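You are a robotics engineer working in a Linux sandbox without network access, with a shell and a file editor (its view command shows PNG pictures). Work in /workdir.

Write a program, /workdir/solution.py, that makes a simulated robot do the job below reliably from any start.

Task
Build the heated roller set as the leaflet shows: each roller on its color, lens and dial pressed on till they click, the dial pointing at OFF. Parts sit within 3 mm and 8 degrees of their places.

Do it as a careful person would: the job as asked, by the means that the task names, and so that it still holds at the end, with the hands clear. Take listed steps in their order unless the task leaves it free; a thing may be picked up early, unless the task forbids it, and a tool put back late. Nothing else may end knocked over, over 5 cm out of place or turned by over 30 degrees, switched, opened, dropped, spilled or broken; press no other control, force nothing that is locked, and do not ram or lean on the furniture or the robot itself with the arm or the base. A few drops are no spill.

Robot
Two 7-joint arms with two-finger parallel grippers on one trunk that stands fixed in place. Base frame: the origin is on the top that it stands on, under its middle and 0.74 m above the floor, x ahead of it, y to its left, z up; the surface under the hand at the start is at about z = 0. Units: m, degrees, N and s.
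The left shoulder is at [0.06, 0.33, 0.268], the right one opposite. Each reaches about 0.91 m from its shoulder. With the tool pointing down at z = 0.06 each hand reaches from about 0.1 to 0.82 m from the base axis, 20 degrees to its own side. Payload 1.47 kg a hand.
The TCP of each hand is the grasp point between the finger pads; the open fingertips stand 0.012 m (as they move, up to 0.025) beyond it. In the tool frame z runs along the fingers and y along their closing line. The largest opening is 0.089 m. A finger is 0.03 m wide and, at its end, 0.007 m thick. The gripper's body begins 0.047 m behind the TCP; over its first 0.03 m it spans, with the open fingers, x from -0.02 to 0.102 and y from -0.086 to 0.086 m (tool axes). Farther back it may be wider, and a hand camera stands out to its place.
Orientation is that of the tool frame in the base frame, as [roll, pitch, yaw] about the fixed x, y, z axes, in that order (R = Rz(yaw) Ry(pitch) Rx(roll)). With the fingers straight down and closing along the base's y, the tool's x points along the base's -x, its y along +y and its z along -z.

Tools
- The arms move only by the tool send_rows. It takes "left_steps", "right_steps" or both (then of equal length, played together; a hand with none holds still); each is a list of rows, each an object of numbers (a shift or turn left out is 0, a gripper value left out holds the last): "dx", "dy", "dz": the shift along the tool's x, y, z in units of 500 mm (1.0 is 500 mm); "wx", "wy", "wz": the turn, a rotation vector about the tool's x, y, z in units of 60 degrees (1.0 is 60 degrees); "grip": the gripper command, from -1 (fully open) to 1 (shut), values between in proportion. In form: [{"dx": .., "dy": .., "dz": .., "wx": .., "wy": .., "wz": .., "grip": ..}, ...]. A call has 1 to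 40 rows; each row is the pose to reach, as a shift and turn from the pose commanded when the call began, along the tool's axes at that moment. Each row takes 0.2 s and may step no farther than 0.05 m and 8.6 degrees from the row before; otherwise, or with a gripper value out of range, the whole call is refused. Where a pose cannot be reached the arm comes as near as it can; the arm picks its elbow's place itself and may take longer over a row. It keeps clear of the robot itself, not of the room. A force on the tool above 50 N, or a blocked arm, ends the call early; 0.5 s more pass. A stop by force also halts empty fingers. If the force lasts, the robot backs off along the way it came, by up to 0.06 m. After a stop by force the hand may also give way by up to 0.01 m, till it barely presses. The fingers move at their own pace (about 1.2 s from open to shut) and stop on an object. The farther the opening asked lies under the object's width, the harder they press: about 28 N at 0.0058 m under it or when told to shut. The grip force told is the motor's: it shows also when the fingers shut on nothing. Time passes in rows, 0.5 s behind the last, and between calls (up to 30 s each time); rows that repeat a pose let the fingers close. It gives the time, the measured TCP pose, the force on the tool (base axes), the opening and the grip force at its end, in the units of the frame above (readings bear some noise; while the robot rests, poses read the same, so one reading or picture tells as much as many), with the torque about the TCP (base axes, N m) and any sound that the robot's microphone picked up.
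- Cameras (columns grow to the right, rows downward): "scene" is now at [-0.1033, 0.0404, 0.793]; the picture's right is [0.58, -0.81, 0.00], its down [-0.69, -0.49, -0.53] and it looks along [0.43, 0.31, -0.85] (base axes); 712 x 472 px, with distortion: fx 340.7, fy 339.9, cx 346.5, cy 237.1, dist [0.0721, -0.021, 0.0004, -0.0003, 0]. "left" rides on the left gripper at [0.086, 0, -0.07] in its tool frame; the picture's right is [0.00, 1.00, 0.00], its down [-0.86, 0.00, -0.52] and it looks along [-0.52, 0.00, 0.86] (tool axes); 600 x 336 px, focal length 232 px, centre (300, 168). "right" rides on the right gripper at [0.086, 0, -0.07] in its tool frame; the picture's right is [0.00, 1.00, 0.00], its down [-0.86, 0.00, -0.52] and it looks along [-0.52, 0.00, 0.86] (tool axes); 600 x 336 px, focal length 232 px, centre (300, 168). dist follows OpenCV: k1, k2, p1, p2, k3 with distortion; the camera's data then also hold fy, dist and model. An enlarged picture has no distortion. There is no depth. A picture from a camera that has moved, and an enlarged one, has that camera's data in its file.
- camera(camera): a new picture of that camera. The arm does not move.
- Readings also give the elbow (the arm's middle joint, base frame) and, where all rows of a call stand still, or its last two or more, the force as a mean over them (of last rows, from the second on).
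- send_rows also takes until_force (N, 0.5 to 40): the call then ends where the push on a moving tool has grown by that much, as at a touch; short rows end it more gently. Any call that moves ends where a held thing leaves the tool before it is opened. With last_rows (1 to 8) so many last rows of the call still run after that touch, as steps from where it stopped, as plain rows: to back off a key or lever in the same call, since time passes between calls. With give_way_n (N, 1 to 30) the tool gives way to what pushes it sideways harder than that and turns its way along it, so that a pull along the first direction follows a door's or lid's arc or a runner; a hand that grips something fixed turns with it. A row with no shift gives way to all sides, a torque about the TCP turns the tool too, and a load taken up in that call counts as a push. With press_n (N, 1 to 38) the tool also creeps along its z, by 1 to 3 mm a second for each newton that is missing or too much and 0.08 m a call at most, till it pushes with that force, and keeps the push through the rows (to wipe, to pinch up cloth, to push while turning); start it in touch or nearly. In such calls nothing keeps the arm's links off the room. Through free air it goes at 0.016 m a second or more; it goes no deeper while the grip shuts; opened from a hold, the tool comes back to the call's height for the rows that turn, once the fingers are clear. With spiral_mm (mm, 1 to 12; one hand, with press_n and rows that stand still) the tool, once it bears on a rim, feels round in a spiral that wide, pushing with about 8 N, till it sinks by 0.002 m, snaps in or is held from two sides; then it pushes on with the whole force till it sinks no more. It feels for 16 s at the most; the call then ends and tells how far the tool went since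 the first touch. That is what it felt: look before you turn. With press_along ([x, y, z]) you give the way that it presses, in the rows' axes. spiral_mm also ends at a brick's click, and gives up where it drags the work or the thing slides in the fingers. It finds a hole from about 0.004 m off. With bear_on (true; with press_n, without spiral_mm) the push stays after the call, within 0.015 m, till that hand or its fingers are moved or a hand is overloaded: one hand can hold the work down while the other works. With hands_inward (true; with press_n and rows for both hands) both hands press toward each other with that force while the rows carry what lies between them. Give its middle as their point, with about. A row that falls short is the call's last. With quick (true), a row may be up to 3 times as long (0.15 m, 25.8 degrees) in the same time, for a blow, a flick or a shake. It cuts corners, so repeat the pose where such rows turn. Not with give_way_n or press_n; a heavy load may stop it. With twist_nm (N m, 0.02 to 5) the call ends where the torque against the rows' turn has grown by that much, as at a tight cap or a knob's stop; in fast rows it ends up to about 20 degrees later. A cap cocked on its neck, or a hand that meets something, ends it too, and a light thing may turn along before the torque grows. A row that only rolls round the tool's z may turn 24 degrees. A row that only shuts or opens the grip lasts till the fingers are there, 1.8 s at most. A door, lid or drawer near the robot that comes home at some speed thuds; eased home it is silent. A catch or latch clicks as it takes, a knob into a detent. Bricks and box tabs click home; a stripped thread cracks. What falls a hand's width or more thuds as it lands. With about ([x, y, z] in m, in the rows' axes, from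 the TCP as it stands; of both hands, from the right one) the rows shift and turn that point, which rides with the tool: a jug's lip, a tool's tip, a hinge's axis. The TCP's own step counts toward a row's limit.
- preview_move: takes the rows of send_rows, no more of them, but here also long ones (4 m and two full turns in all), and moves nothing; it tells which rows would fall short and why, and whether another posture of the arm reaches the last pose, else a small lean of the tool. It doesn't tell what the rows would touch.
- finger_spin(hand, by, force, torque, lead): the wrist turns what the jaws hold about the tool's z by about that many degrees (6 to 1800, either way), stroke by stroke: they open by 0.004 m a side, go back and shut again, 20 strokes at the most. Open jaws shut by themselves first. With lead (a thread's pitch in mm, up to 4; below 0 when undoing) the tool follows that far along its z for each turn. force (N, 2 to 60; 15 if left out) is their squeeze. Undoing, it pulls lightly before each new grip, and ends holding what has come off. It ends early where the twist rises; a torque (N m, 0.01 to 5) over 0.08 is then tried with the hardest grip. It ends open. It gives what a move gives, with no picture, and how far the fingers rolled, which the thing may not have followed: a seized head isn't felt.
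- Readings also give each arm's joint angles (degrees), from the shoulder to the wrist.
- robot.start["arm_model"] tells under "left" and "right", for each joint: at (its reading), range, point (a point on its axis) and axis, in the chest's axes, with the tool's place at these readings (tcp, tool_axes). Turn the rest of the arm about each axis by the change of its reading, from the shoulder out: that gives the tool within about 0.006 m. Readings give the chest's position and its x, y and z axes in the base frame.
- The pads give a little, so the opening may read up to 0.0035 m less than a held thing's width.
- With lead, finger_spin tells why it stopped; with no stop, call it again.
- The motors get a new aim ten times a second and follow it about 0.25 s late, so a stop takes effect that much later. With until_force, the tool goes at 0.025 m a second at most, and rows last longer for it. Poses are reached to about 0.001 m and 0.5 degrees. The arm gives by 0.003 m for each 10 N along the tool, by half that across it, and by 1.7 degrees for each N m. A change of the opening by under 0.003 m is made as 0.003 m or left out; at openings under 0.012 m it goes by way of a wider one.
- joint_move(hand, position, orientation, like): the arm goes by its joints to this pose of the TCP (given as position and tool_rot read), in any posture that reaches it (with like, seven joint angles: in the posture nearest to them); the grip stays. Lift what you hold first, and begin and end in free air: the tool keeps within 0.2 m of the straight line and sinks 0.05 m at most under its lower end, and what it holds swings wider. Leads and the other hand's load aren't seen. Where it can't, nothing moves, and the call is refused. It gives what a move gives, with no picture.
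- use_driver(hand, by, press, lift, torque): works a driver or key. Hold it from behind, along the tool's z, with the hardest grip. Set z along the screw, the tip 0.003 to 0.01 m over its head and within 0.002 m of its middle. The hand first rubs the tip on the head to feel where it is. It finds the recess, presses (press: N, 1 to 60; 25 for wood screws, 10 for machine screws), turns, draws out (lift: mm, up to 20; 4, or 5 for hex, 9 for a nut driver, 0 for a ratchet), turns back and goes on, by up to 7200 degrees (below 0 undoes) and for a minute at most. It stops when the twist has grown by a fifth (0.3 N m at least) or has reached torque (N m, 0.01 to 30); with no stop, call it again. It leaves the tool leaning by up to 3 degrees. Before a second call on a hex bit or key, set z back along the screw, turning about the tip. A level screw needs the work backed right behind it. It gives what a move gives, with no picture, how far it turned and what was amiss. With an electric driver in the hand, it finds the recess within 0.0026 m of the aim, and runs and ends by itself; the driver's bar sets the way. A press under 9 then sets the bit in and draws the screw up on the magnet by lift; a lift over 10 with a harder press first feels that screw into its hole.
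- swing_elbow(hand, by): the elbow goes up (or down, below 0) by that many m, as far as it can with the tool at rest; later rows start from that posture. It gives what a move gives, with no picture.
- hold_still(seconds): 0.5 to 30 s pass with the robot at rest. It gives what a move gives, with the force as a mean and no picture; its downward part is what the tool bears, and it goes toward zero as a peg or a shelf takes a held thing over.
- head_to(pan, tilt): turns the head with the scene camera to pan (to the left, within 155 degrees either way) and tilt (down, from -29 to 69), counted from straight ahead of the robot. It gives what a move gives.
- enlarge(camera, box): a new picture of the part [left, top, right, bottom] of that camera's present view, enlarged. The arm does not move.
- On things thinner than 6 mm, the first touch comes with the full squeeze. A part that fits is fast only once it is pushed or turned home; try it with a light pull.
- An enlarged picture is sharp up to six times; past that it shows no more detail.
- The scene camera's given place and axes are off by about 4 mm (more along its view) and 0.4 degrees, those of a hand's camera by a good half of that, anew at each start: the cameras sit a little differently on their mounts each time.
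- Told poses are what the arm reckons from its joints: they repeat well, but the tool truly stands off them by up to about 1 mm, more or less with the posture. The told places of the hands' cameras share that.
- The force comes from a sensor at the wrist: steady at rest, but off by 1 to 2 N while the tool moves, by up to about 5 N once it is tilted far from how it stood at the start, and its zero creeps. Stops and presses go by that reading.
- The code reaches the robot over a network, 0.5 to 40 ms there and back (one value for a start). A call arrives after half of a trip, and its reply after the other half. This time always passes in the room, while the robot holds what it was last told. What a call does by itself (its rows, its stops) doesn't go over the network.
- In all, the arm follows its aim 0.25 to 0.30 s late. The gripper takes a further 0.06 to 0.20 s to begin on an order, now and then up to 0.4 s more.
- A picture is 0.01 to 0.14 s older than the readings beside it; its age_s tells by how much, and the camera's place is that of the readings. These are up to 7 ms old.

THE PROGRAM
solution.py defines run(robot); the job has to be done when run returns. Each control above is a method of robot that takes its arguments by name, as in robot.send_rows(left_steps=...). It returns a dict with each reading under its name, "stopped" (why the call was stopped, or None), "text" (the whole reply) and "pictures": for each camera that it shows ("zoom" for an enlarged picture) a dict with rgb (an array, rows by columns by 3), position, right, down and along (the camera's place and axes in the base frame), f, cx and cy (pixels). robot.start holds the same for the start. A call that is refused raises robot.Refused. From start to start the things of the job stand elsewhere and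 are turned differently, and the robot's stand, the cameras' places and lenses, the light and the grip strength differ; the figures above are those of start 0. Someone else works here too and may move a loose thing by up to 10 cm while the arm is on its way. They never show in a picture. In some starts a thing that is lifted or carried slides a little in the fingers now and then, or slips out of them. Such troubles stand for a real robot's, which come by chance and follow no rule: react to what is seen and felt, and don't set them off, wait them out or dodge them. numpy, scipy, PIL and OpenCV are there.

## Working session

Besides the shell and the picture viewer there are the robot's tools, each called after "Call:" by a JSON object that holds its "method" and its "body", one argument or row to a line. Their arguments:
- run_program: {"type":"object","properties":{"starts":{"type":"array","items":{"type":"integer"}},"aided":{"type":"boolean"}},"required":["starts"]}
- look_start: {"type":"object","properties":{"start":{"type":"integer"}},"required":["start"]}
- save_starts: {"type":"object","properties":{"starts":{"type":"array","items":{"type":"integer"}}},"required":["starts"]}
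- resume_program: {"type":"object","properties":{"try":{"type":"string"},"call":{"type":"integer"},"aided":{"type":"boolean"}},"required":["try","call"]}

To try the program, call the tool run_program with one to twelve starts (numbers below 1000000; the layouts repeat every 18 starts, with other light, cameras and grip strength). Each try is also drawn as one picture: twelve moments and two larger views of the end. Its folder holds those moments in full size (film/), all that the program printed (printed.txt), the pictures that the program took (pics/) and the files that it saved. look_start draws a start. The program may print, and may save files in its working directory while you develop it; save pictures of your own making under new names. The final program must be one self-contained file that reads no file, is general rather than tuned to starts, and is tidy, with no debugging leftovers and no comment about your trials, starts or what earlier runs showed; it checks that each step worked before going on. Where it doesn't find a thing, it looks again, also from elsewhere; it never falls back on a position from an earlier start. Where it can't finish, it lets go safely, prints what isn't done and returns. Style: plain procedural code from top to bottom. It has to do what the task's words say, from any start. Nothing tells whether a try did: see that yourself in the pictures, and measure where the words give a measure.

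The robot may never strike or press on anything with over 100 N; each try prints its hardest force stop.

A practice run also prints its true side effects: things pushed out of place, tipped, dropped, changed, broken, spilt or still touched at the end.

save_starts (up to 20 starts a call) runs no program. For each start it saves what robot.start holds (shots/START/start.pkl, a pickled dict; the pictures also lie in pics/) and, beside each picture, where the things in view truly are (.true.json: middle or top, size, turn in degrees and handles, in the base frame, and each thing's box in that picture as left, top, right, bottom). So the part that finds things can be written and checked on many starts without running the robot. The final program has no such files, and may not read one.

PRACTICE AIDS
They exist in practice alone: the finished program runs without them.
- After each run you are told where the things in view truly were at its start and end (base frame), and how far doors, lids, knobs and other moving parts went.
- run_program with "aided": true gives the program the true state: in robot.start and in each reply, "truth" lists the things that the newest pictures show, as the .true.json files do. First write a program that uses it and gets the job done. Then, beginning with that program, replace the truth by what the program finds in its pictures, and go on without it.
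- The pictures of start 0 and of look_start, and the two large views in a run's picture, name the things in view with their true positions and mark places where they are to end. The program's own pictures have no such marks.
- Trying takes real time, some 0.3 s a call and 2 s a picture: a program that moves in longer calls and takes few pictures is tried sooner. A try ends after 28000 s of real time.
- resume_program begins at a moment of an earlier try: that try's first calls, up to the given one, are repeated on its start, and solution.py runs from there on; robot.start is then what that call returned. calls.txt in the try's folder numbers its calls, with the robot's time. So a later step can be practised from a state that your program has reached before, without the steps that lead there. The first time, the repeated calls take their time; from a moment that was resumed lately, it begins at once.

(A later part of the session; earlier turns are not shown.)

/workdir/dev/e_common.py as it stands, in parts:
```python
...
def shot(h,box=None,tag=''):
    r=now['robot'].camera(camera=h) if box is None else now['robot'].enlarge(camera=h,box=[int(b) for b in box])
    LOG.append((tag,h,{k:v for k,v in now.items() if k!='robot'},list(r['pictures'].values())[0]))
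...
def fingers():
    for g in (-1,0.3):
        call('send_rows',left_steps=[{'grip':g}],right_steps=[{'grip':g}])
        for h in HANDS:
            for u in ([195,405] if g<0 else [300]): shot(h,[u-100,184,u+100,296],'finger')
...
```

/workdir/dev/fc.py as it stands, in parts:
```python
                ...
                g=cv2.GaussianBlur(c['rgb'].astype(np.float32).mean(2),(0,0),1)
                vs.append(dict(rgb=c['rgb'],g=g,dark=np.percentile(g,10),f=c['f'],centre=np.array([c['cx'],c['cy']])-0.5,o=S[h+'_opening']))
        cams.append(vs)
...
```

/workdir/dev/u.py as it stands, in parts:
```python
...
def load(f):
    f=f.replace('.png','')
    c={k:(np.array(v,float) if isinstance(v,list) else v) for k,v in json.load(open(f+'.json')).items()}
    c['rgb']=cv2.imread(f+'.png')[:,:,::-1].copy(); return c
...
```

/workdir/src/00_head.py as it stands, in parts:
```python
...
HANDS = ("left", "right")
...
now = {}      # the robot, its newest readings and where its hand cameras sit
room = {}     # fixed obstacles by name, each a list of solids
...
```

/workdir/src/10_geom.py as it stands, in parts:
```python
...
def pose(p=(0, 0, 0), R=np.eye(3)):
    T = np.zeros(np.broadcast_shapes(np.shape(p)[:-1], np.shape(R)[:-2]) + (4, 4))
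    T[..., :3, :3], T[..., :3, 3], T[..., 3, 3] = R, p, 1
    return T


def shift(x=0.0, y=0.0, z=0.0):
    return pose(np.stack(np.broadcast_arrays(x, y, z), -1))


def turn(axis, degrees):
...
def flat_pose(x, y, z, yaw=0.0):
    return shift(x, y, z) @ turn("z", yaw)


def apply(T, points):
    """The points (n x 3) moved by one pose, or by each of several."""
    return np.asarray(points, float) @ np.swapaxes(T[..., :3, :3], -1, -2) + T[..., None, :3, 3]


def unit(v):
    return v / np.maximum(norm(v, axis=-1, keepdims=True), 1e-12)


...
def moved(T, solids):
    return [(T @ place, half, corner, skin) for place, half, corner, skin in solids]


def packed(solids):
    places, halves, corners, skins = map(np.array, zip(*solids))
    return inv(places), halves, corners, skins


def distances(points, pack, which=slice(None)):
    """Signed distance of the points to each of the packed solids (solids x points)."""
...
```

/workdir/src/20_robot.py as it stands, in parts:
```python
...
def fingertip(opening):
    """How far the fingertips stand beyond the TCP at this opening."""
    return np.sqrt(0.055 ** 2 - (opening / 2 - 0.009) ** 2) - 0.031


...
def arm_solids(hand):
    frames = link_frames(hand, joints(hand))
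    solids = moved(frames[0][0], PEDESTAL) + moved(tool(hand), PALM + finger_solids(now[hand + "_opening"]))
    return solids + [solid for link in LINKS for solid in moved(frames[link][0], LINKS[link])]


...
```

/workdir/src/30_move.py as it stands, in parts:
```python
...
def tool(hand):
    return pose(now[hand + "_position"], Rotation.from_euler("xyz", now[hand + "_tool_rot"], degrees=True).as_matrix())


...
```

View /workdir/pics/b.png

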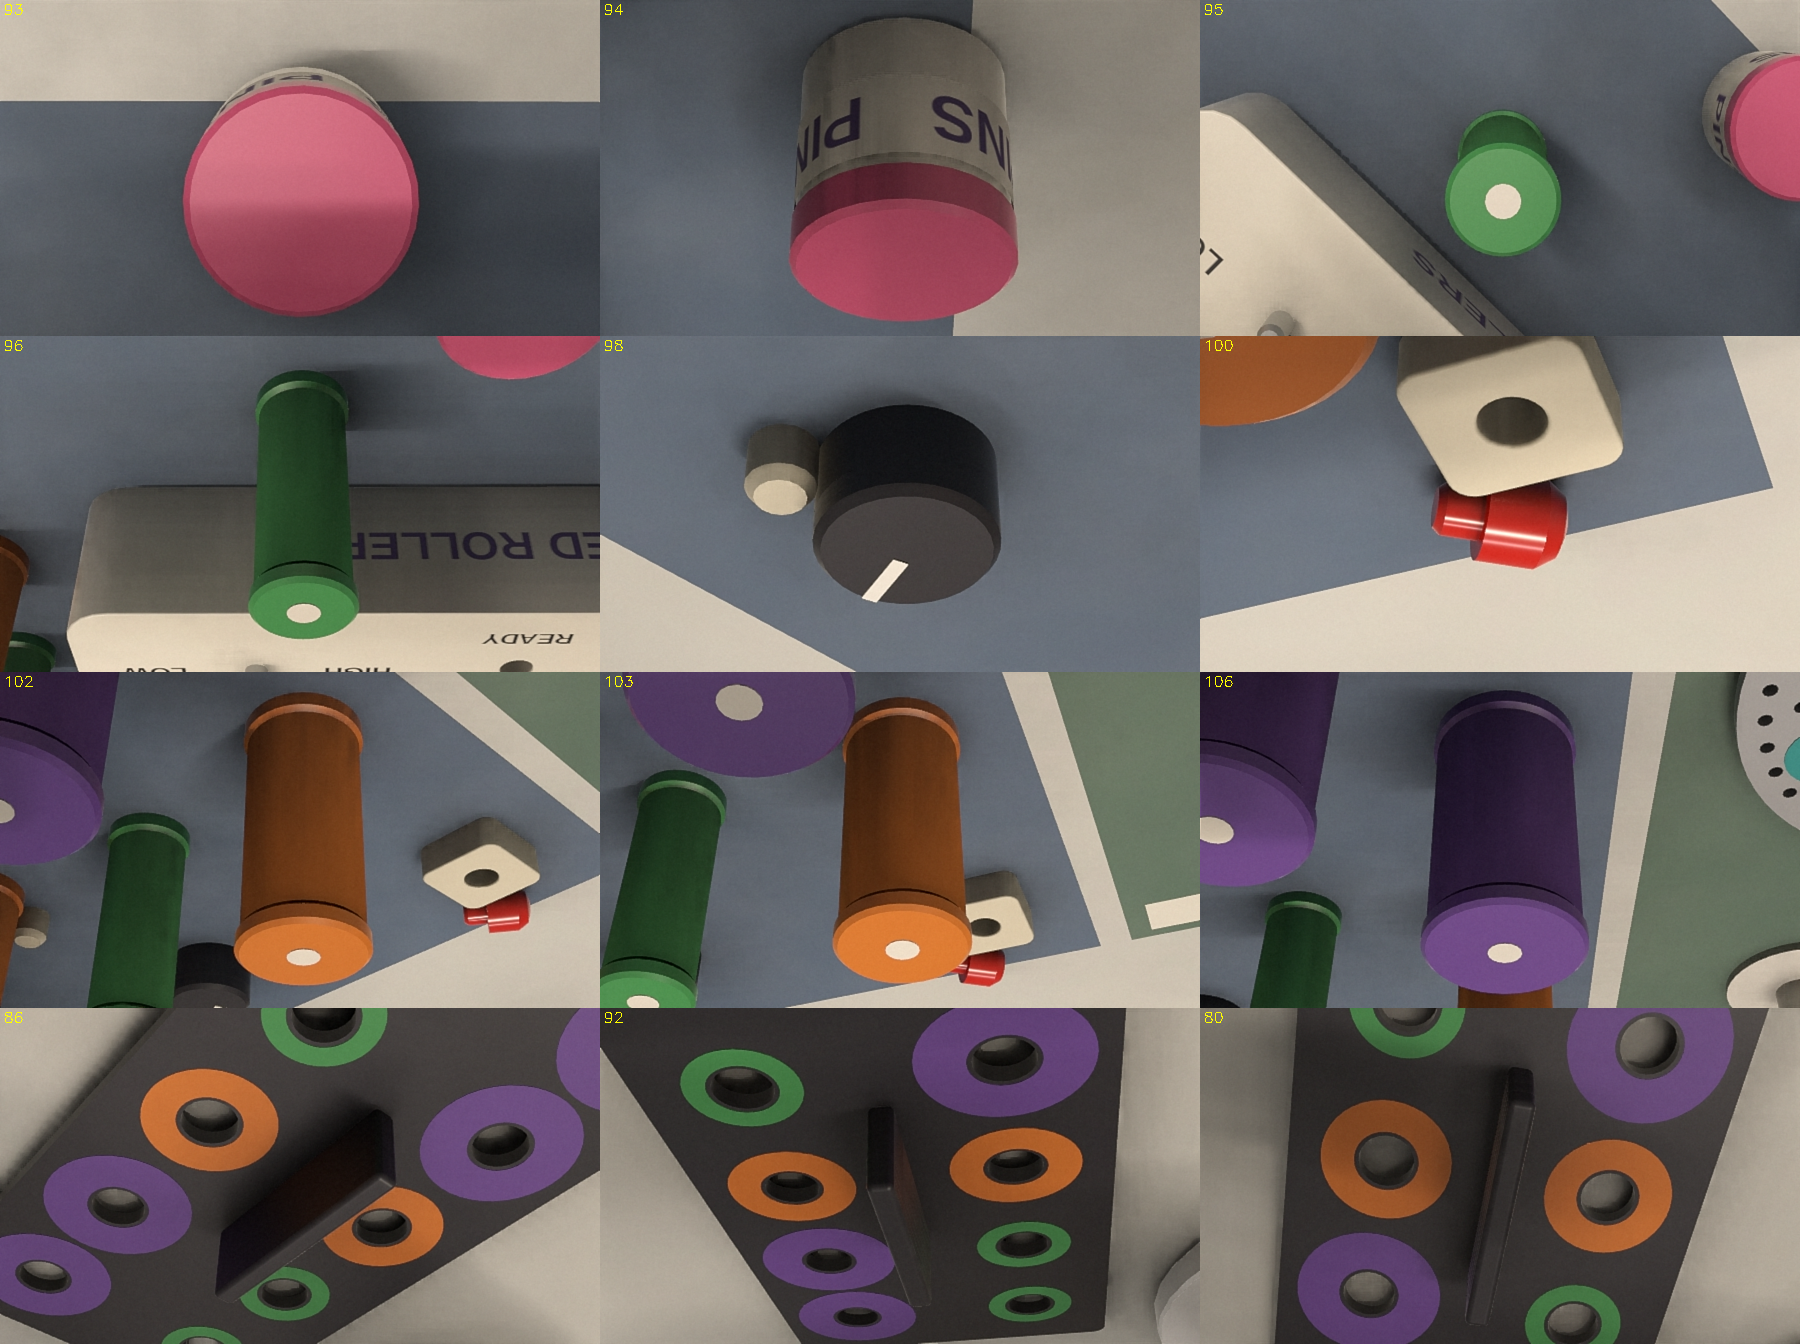

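View /workdir/pics/a.png

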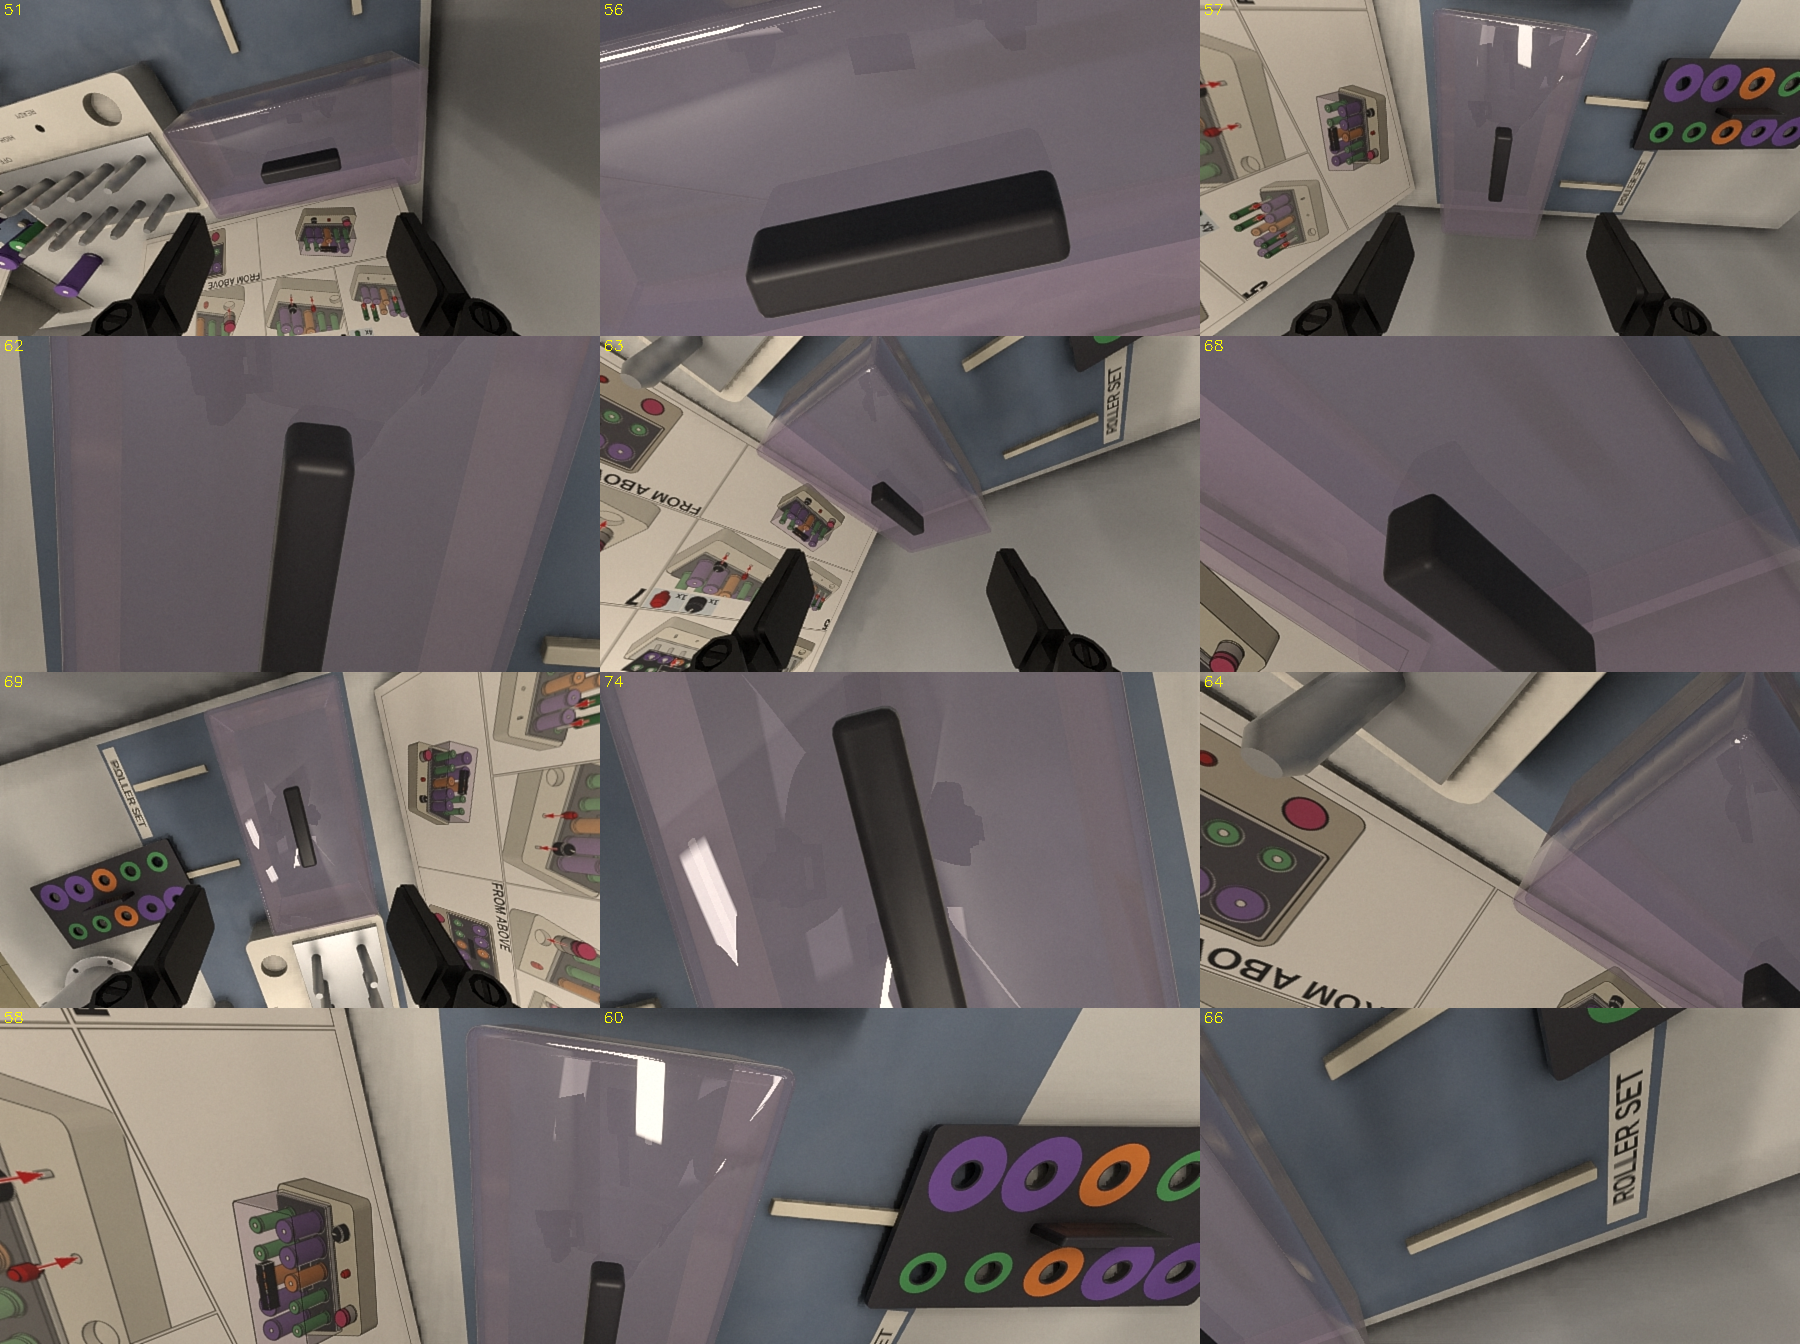

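```bash
cd /workdir; cat > src/40_see.py <<'EOF'
# ---------------------------------------------------------------------------
# Pictures, and fitting models to them
# ---------------------------------------------------------------------------

NOMINAL_MOUNT = shift(0.086, 0, -0.07) @ turn("y", -31.16) @ turn("z", 90)
HAND_PICTURE = np.array([600, 336])
HAND_FOCUS = 232.3


def make_view(shot, T):
    """A picture with its camera's pose and its colour gradients."""
    rgb = cv2.GaussianBlur(shot["rgb"].astype(np.float32), (0, 0), 0.8)
    gx, gy = cv2.Sobel(rgb, -1, 1, 0) / 8, cv2.Sobel(rgb, -1, 0, 1) / 8
    tensor = np.dstack([(gx * gx).sum(2), (gx * gy).sum(2), (gy * gy).sum(2)])
    grain = np.sqrt(np.percentile(tensor[::4, ::4, 0] + tensor[::4, ::4, 2], 40))
    return {"rgb": rgb, "tensor": tensor, "faint": 0.8 + 1.5 * grain, "T": T, "f": shot["f"],
            "centre": np.array([shot["cx"], shot["cy"]]) - 0.5, "solids": [], "maps": {}}


def project(view, points):
    """The pixel of each point; points behind the camera land far outside the picture."""
    c = (points - view["T"][:3, 3]) @ view["T"][:3, :3]
    uv = c[..., :2] / np.maximum(c[..., 2:], 0.01) * view["f"] + view["centre"]
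    return np.where(c[..., 2:] > 0.01, uv, -1e4)


def at_height(view, uv, z):
    """Where the rays through these pixels meet the level plane at z."""
    xy = (np.asarray(uv, float) - view["centre"]) / view["f"]
    rays = np.concatenate([xy, np.ones_like(xy[..., :1])], -1) @ view["T"][:3, :3].T
    return view["T"][:3, 3] + rays * (z - view["T"][2, 3]) / np.minimum(rays[..., 2:], -1e-6)


def in_picture(view, uv, border=3):
    height, width = view["rgb"].shape[:2]
    return (uv[..., 0] > border) & (uv[..., 0] < width - 1 - border) & (uv[..., 1] > border) & (uv[..., 1] < height - 1 - border)


def pixel_size(view, points):
    return np.maximum((points - view["T"][:3, 3]) @ view["T"][:3, 2], 0.01) / view["f"]


def sample(image, uv):
    """The image's values at these pixels; zero outside it."""
    count = uv.size // 2
    grid = np.resize(uv.astype(np.float32), (count // 2048 + 1, 2048, 2))
    values = cv2.remap(image, grid, None, cv2.INTER_LINEAR)
    return values.reshape((-1,) + image.shape[2:])[:count].reshape(uv.shape[:-1] + image.shape[2:])


def hidden(view, points, solids, margin):
    """Which of the points lie behind one of the solids, or within the margin of doing so."""
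    if not len(points) or not solids:
        return np.zeros(len(points), bool)
    eye, pack, middle = view["T"][:3, 3], packed(solids), points.mean(0)
    spread = norm(points - middle, axis=1).max()
    near = distances(np.linspace(middle, eye, 30), pack).min(1) < spread + 0.015
    length = norm(eye - points, axis=1)
    steps = np.concatenate([[0, 0.001, 0.002, 0.004, 0.007], np.arange(0.011, length.max(), 0.008)])
    way = points + np.minimum(steps[:, None] / length, 1 - 0.04 / length)[..., None] * (eye - points)
    depth = distances(way.reshape(-1, 3), pack, near).reshape(-1, len(steps), len(points))
    return np.any(depth.min(1) < np.minimum(depth[:, 0], margin) - 0.0004, 0)


def outline(model, T, view, spacing=6):
    """Points and directions, in the model's frame, along those of its edges that the view shows."""
    points, directions = [np.zeros((0, 3))], [np.zeros((0, 3))]
    for piece in model["pieces"]:
        uv = project(view, apply(T, piece))
        if uv.min() > -1e4:
            order = cv2.convexHull(uv.astype(np.float32), returnPoints=False)[:, 0]
            order = np.append(order, order[0])
            way = np.append(0, np.cumsum(norm(np.diff(uv[order], axis=0), axis=1)))
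            at = (np.arange(int(way[-1] / spacing) + 3) + 0.5) / (int(way[-1] / spacing) + 3) * way[-1]
            k = np.clip(np.searchsorted(way, at) - 1, 0, len(order) - 2)
            side = piece[order[k + 1]] - piece[order[k]]
            points.append(piece[order[k]] + side * ((at - way[k]) / np.maximum(way[k + 1] - way[k], 1e-9))[:, None])
            directions.append(unit(side))
    points, directions = np.vstack(points), np.vstack(directions)
    keep = np.nonzero(in_picture(view, project(view, apply(T, points))))[0]
    keep = keep[::len(keep) // 700 + 1]
    keep = keep[~hidden(view, apply(T, points[keep]), moved(T, model["solids"]), 0)]
    others = [solid for owner, solids in view["solids"] if owner is not view.get("subject") for solid in solids]
    keep = keep[~hidden(view, apply(T, points[keep]), others, 0.002)]
    return points[keep], directions[keep]


def edge_normals(view, T, points, directions):
    uv = project(view, apply(T, points))
    along = unit(project(view, apply(T, points + 0.001 * directions)) - uv)
    return uv, along[..., ::-1] * (1, -1)


def edge_score(view, poses, points, directions, slack):
    """For each pose, the sum over the points of how well an edge runs their way within `slack` metres."""
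    blur = int(np.clip(round(0.6 * slack / np.median(pixel_size(view, poses[:, :3, 3]))), 1, 12))
    if blur not in view["maps"]:
        xx, xy, yy = np.moveaxis(view["tensor"], 2, 0)
        field = np.dstack([xx - yy, 2 * xy]) / (xx + yy + (2 * view["faint"]) ** 2)[..., None]
        view["maps"][blur] = cv2.GaussianBlur(field, (0, 0), blur) * max(1, 0.6 * blur)
    uv, n = edge_normals(view, poses, points, directions)
    field = sample(view["maps"][blur], uv)
    return np.clip(field[..., 0] * (n[..., 0] ** 2 - n[..., 1] ** 2) + field[..., 1] * 2 * n[..., 0] * n[..., 1], -0.3, 1).sum(-1)


def nearest_edges(view, uv, normals, reach_px):
    """How far along its normal each point's likeliest edge lies (pixels), and how much it is to be trusted."""
    steps = np.arange(-np.ceil(reach_px.max()) - 1, np.ceil(reach_px.max()) + 1.1, 0.5)
    xx, xy, yy = np.moveaxis(sample(view["tensor"], uv[:, None] + steps[:, None] * normals[:, None]), 2, 0)
    nx, ny = normals[:, :1], normals[:, 1:]
    across = xx * nx * nx + 2 * xy * nx * ny + yy * ny * ny
    strength = np.sqrt(np.maximum(across - 3 * (xx + yy - across), 0))
    before, here, after = strength[:, :-2], strength[:, 1:-1], strength[:, 2:]
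    peak = (here >= before) & (here > after) & (here > view["faint"])
    merit = peak * np.sqrt(here) * np.exp(-2 * (steps[1:-1] / reach_px[:, None]) ** 2)
    rows, k = np.arange(len(uv)), merit.argmax(1)
    a, b, c = before[rows, k], here[rows, k], after[rows, k]
    offset = steps[1:-1][k] + 0.25 * (a - c) / np.minimum(a - 2 * b + c, -1e-6)
    return offset, peak[rows, k] * b / (b + 4 * view["faint"])


def refine(model, T, views, frame, spread, reach_m=0.002):
    """Pull the model's edges onto those in the views. `spread` tells how far T may be off along and about
    the axes of `frame` (metres, degrees). Gives the pose and the share of the model's edges that were found."""
    spread = np.concatenate([spread[:3], np.radians(spread[3:])])
    total, change = np.zeros(6), np.eye(4)
    for count, share in enumerate((1, 1, 0.6, 0.6, 0.35, 0.35, 0.2, 0.2)):
        if count in (0, 4):
            outlines = [outline(model, T, view) for view in views]
        pivot = change @ frame
        system, push, found, expected = np.diag(spread ** -2.0), -total / spread ** 2, 0, 0
        for view, (points, directions) in zip(views, outlines):
            if len(points):
                uv, normals = edge_normals(view, T, points, directions)
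                world = apply(T, points)
                size = pixel_size(view, world)
                reach_px = np.clip(share * reach_m / size, 2.5, 25)
                offset, trust = nearest_edges(view, uv, normals, reach_px)
                slope = np.stack([np.sum((project(view, world + 1e-5 * axis) - uv) * normals, 1) / 1e-5
                                  for axis in pivot[:3, :3].T], 1)
                jacobian = np.hstack([slope, np.cross(apply(inv(pivot), world), slope)])
                weight = trust / (1 + (3 * offset / reach_px) ** 2) ** 2 * 60 / (len(points) + 60)
                system += jacobian.T @ (weight[:, None] * jacobian)
                push += jacobian.T @ (weight * offset)
                found += np.sum((trust > 0) & (np.abs(offset) < 0.8 + 0.00012 / size))
                expected += len(points)
        step = np.linalg.solve(system, push)
        total += step
        move = pivot @ pose(step[:3], Rotation.from_rotvec(step[3:]).as_matrix()) @ inv(pivot)
        T, change = move @ T, move @ change
    return T, found / (expected + 10)


def grid(*axes):
    return [axis.ravel() for axis in np.meshgrid(*axes, indexing="ij")]


def around(limit, step):
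    return np.arange(-round(limit / step), round(limit / step) + 1) * step


def finger_model(openings):
    """The edges of the fingers that a hand's camera sees against the room."""
    pieces = []
    for opening, side in zip(*grid(openings, (1, -1))):
        tip, half = fingertip(opening), opening / 2 + 0.00009
        lines = [((-0.011, half, tip), (0.011, half, tip)), ((-0.01458, half, tip - 0.005), (-0.01458, half, tip - 0.034)),
                 ((0.01611, half + 0.00687, tip - 0.004), (0.01611, half + 0.00687, tip - 0.011)),
                 ((0.0155, half + 0.003, tip - 0.00055), (0.0155, half + 0.0055, tip - 0.00055))]
        pieces += [np.array(line) * (1, side, 1) for line in lines]
    return {"pieces": pieces, "solids": []}


def mount_from_fingers(shots, openings):
    """Where the camera really sits on its hand, from pictures of the fingers."""
    model, views = finger_model(openings), [make_view(shot, NOMINAL_MOUNT) for shot in shots]
    for view in views:
        darkest = cv2.erode(view["rgb"].mean(2), np.ones((9, 9)))
        view["tensor"] *= (darkest < 2 * np.percentile(darkest, 10) + 15)[..., None]
        view["faint"] *= 3
    poses = shift(*grid(*[around(0.007, 0.0007)] * 3))
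    score = sum(edge_score(view, poses, *outline(model, np.eye(4), view, 12), 0.0007) for view in views)
    fits = [refine(model, poses[k], views, poses[k] @ NOMINAL_MOUNT, (0.003,) * 3 + (0.2,) * 3, 0.001)
            for k in np.argsort(-score)[:4]]
    T, support = max(fits, key=lambda fit: fit[1])
    return inv(T) @ NOMINAL_MOUNT, support


EOF
cat > dev/lib.py <<'EOF'
import time,glob,pickle,re,sys,json
for _f in sorted(glob.glob('src/[0-8]*.py')): exec(compile(open(_f).read(),_f,'exec'))
np.set_printoptions(precision=3,suppress=True,linewidth=170)
def twist(T): return np.r_[T[:3,3]*1e3,Rotation.from_matrix(T[:3,:3]).as_rotvec(degrees=True)]
def draw(view,model,T,im=None,col=None):
    im=view['rgb'].clip(0,255).astype(np.uint8).copy() if im is None else im
    P,D=outline(model,T,view)
    if len(P):
        uv,n=edge_normals(view,T,P,D); off,tr=nearest_edges(view,uv,n,np.full(len(P),2.5))
        for p,o,t in zip(uv,off,tr): cv2.circle(im,tuple(np.round(p*16).astype(int)),16,col or ((0,255,0) if t>0 and abs(o)<1 else (255,0,0)),-1,cv2.LINE_AA,4)
    return im
def sheet(ims,cols=3,f='pics/a.png'):
    H=max(i.shape[0] for i in ims);W=max(i.shape[1] for i in ims)
    ims=[np.pad(i,((0,H-i.shape[0]),(0,W-i.shape[1]),(0,0))) for i in ims]
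    while len(ims)%cols: ims.append(ims[0]*0)
    cv2.imwrite(f,np.vstack([np.hstack(ims[r:r+cols]) for r in range(0,len(ims),cols)])[:,:,::-1])
def old_mount(L,hand):
    F=[(S[h+'_opening'],c) for t,h,S,c in L if t=='finger' and h==hand]; shots=[]
    for k,(o,c) in enumerate(F):
        c=dict(c); r=c['rgb']
        if k==0: c['rgb']=r[:,:420]
        elif k==1: c['rgb']=r[:,180:]; c['cx']-=180
        else: c['rgb']=r[:,60:540]; c['cx']-=60
        shots.append(c)
    return mount_from_fingers(shots,(F[0][0],F[2][0]))
EOF
cat > dev/t16.py <<'EOF'
exec(open('dev/lib.py').read())
print(NOMINAL_MOUNT)
for d in sorted(glob.glob('runs/011_start*/log.pkl'))[:6]+sorted(glob.glob('runs/01[34]_start*/log.pkl')):
    L=pickle.load(open(d,'rb'))
    for h in HANDS:
        t=time.time(); M,s=old_mount(L,h); print(d[5:18],h,twist(inv(NOMINAL_MOUNT)@M),round(s,2),round(time.time()-t,1))
EOF
python3 dev/t16.py; python3 dev/fc.py | sed -n 7,20p
```

```text
[[ 0.    -0.856 -0.517  0.086]
 [ 1.     0.     0.     0.   ]
 [ 0.    -0.517  0.856 -0.07 ]
 [ 0.     0.     0.     1.   ]]
011_start0/lo left [ 1.653 -2.906 -4.706 -0.007  0.054  0.108] 0.58 0.5
011_start0/lo right [ 2.486 -0.935 -2.127  0.017  0.018 -0.021] 0.47 0.4
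011_start1/lo left [-1.212  2.469 -1.143  0.025  0.043  0.181] 0.61 0.4
011_start1/lo right [ 0.206  0.033  1.499  0.038 -0.071 -0.013] 0.52 0.4
011_start10/l left [ 1.494  3.021 -2.572  0.01   0.006 -0.111] 0.6 0.4
011_start10/l right [-1.733  0.397  2.071  0.032  0.028  0.038] 0.49 0.4
011_start11/l left [-0.939  0.27  -0.962 -0.025  0.019  0.002] 0.65 0.4
011_start11/l right [-0.258  2.025 -0.177 -0.037 -0.023  0.157] 0.7 0.4
011_start2/lo left [ 1.985 -1.563 -0.377  0.001  0.066 -0.093] 0.57 0.4
011_start2/lo right [-0.243  0.86   3.135 -0.024 -0.108  0.097] 0.52 0.4
011_start3/lo left [ 2.024  0.236 -0.265  0.003  0.039  0.027] 0.64 0.4
011_start3/lo right [-1.347  2.147  2.783 -0.046 -0.088 -0.075] 0.47 0.4
013_start0/lo left [ 1.649 -2.911 -4.705 -0.009  0.054  0.106] 0.6 0.4
013_start0/lo right [ 2.496 -0.934 -2.127  0.018  0.014 -0.018] 0.46 0.4
013_start1/lo left [-1.211  2.451 -1.138  0.017  0.043  0.182] 0.61 0.4
013_start1/lo right [ 0.215  0.037  1.497  0.04  -0.075 -0.012] 0.51 0.4
013_start11/l left [-0.948  0.281 -0.963 -0.019  0.024  0.002] 0.65 0.5
013_start11/l right [-0.266  2.022 -0.176 -0.039 -0.02   0.157] 0.7 0.4
013_start12/l left [ 2.     0.623 -0.729  0.068  0.034 -0.077] 0.6 0.4
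013_start12/l right [ 1.516 -0.919 -0.7    0.037 -0.025 -0.025] 0.74 0.4
013_start13/l left [-2.251  1.832  4.241  0.022  0.126 -0.144] 0.57 0.4
013_start13/l right [-0.538 -0.439 -1.717  0.017 -0.09  -0.104] 0.66 0.4
013_start15/l left [-3.388  1.582 -2.661  0.028  0.006  0.017] 0.61 0.4
013_start15/l right [ 2.057 -0.079 -2.083  0.034 -0.035 -0.063] 0.5 0.4
013_start16/l left [0.653 1.39  1.227 0.033 0.085 0.119] 0.71 0.4
013_start16/l right [-0.324 -0.41   1.553  0.067  0.044  0.301] 0.51 0.4
013_start17/l left [ 1.574 -1.58  -0.111  0.019  0.043 -0.089] 0.57 0.4
013_start17/l right [-2.514 -0.313  1.564 -0.037 -0.011 -0.063] 0.43 0.4
013_start4/lo left [ 1.808  0.606 -2.811 -0.046  0.11   0.096] 0.59 0.4
013_start4/lo right [-2.245 -1.001  4.079  0.    -0.111 -0.171] 0.62 0.4
013_start9/lo left [-3.011 -0.158  1.837  0.03   0.062  0.032] 0.59 0.4
013_start9/lo right [ 0.346 -1.523  0.327  0.05   0.009  0.157] 0.67 0.4
014_start0/lo left [ 1.649 -2.911 -4.705 -0.009  0.054  0.106] 0.6 0.5
014_start0/lo right [ 2.497 -0.933 -2.127  0.018  0.013 -0.018] 0.46 0.4
014_start18/l left [-0.369 -1.454 -0.317  0.052  0.088  0.037] 0.55 0.4
014_start18/l right [-1.303 -0.806 -1.532  0.024 -0.006  0.029] 0.53 0.4Traceback (most recent call last):
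  File "/workdir/dev/fc.py", line 45, in <module>
    obs.append([measure(v,m,reach) for v in vs])
                ~~~~~~~^^^^^^^^^^^
  File "/workdir/dev/fc.py", line 23, in measure
    P,T,O,K=curves(m,v['o']); uv=project(v,P); t=unit(project(v,P+1e-4*T)-uv); n=t[:,::-1]*[1,-1]
                                 ^^^^^^^
NameError: name 'project' is not defined. Did you mean: 'property'?
```

```bash
cd /workdir; cat >> dev/lib.py <<'EOF'
def load_views(d,tags):
    L=pickle.load(open(d+'/log.pkl','rb')); M={h:old_mount(L,h)[0] for h in HANDS}; out=[]
    for t,h,S,c in L:
        if t in tags:
            now.update(S); v=make_view(c,tool(h)@M[h]); v['solids']=[('arm',arm_solids(h))]; v['tool']=tool(h); v['tag']=t
            v['told']=pose(c['position'],np.array([c['right'],c['down'],c['along']]).T)@inv(NOMINAL_MOUNT)@M[h]; out.append(v)
    return out
def ortho(views,T,hx,hy,res):
    X,Y=np.meshgrid(np.arange(-hx,hx,res),np.arange(hy,-hy,-res)); P=apply(T,np.stack([X,Y,0*X],-1).reshape(-1,3)).reshape(X.shape+(3,))
    im=np.zeros(X.shape+(3,),np.float32)
    for v in views:
        uv=project(v,P); m=in_picture(v,uv,0); im[m]=sample(v['rgb'],uv)[m]
    return im.clip(0,255).astype(np.uint8)
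EOF
cat > dev/t17.py <<'EOF'
exec(open('dev/lib.py').read())
V=load_views('runs/014_start18',['heater'])
a=ortho(V[36:45],flat_pose(0.383,0.262,0.04,-90),0.13,0.1,0.0003)
b=ortho(V[36:45],flat_pose(0.383,0.262,0.1,-90),0.13,0.1,0.0003)
V=load_views('runs/014_start18',['deck'])
c=ortho(V[0:5],flat_pose(0.139,0.467,0.008,-176),0.13,0.1,0.0003)
V=load_views('runs/014_start18',['cover'])
d=ortho(V[18:23],flat_pose(0.407,0.513,0.083,-92),0.13,0.1,0.0003)
for im in (a,b,c,d):
    for k in range(-12,13,2):
        u=int((0.13+k*0.01)/0.0003); cv2.line(im,(u,0),(u,8),(255,255,0)); cv2.putText(im,str(k*10),(u-10,20),0,0.35,(255,255,0))
        v=int((0.1-k*0.01)/0.0003); cv2.line(im,(0,v),(8,v),(255,255,0)); cv2.putText(im,str(k*10),(10,v+4),0,0.35,(255,255,0))
sheet([a,b,c,d],2)
EOF
python3 dev/t17.py
```

```text
(no output)
```

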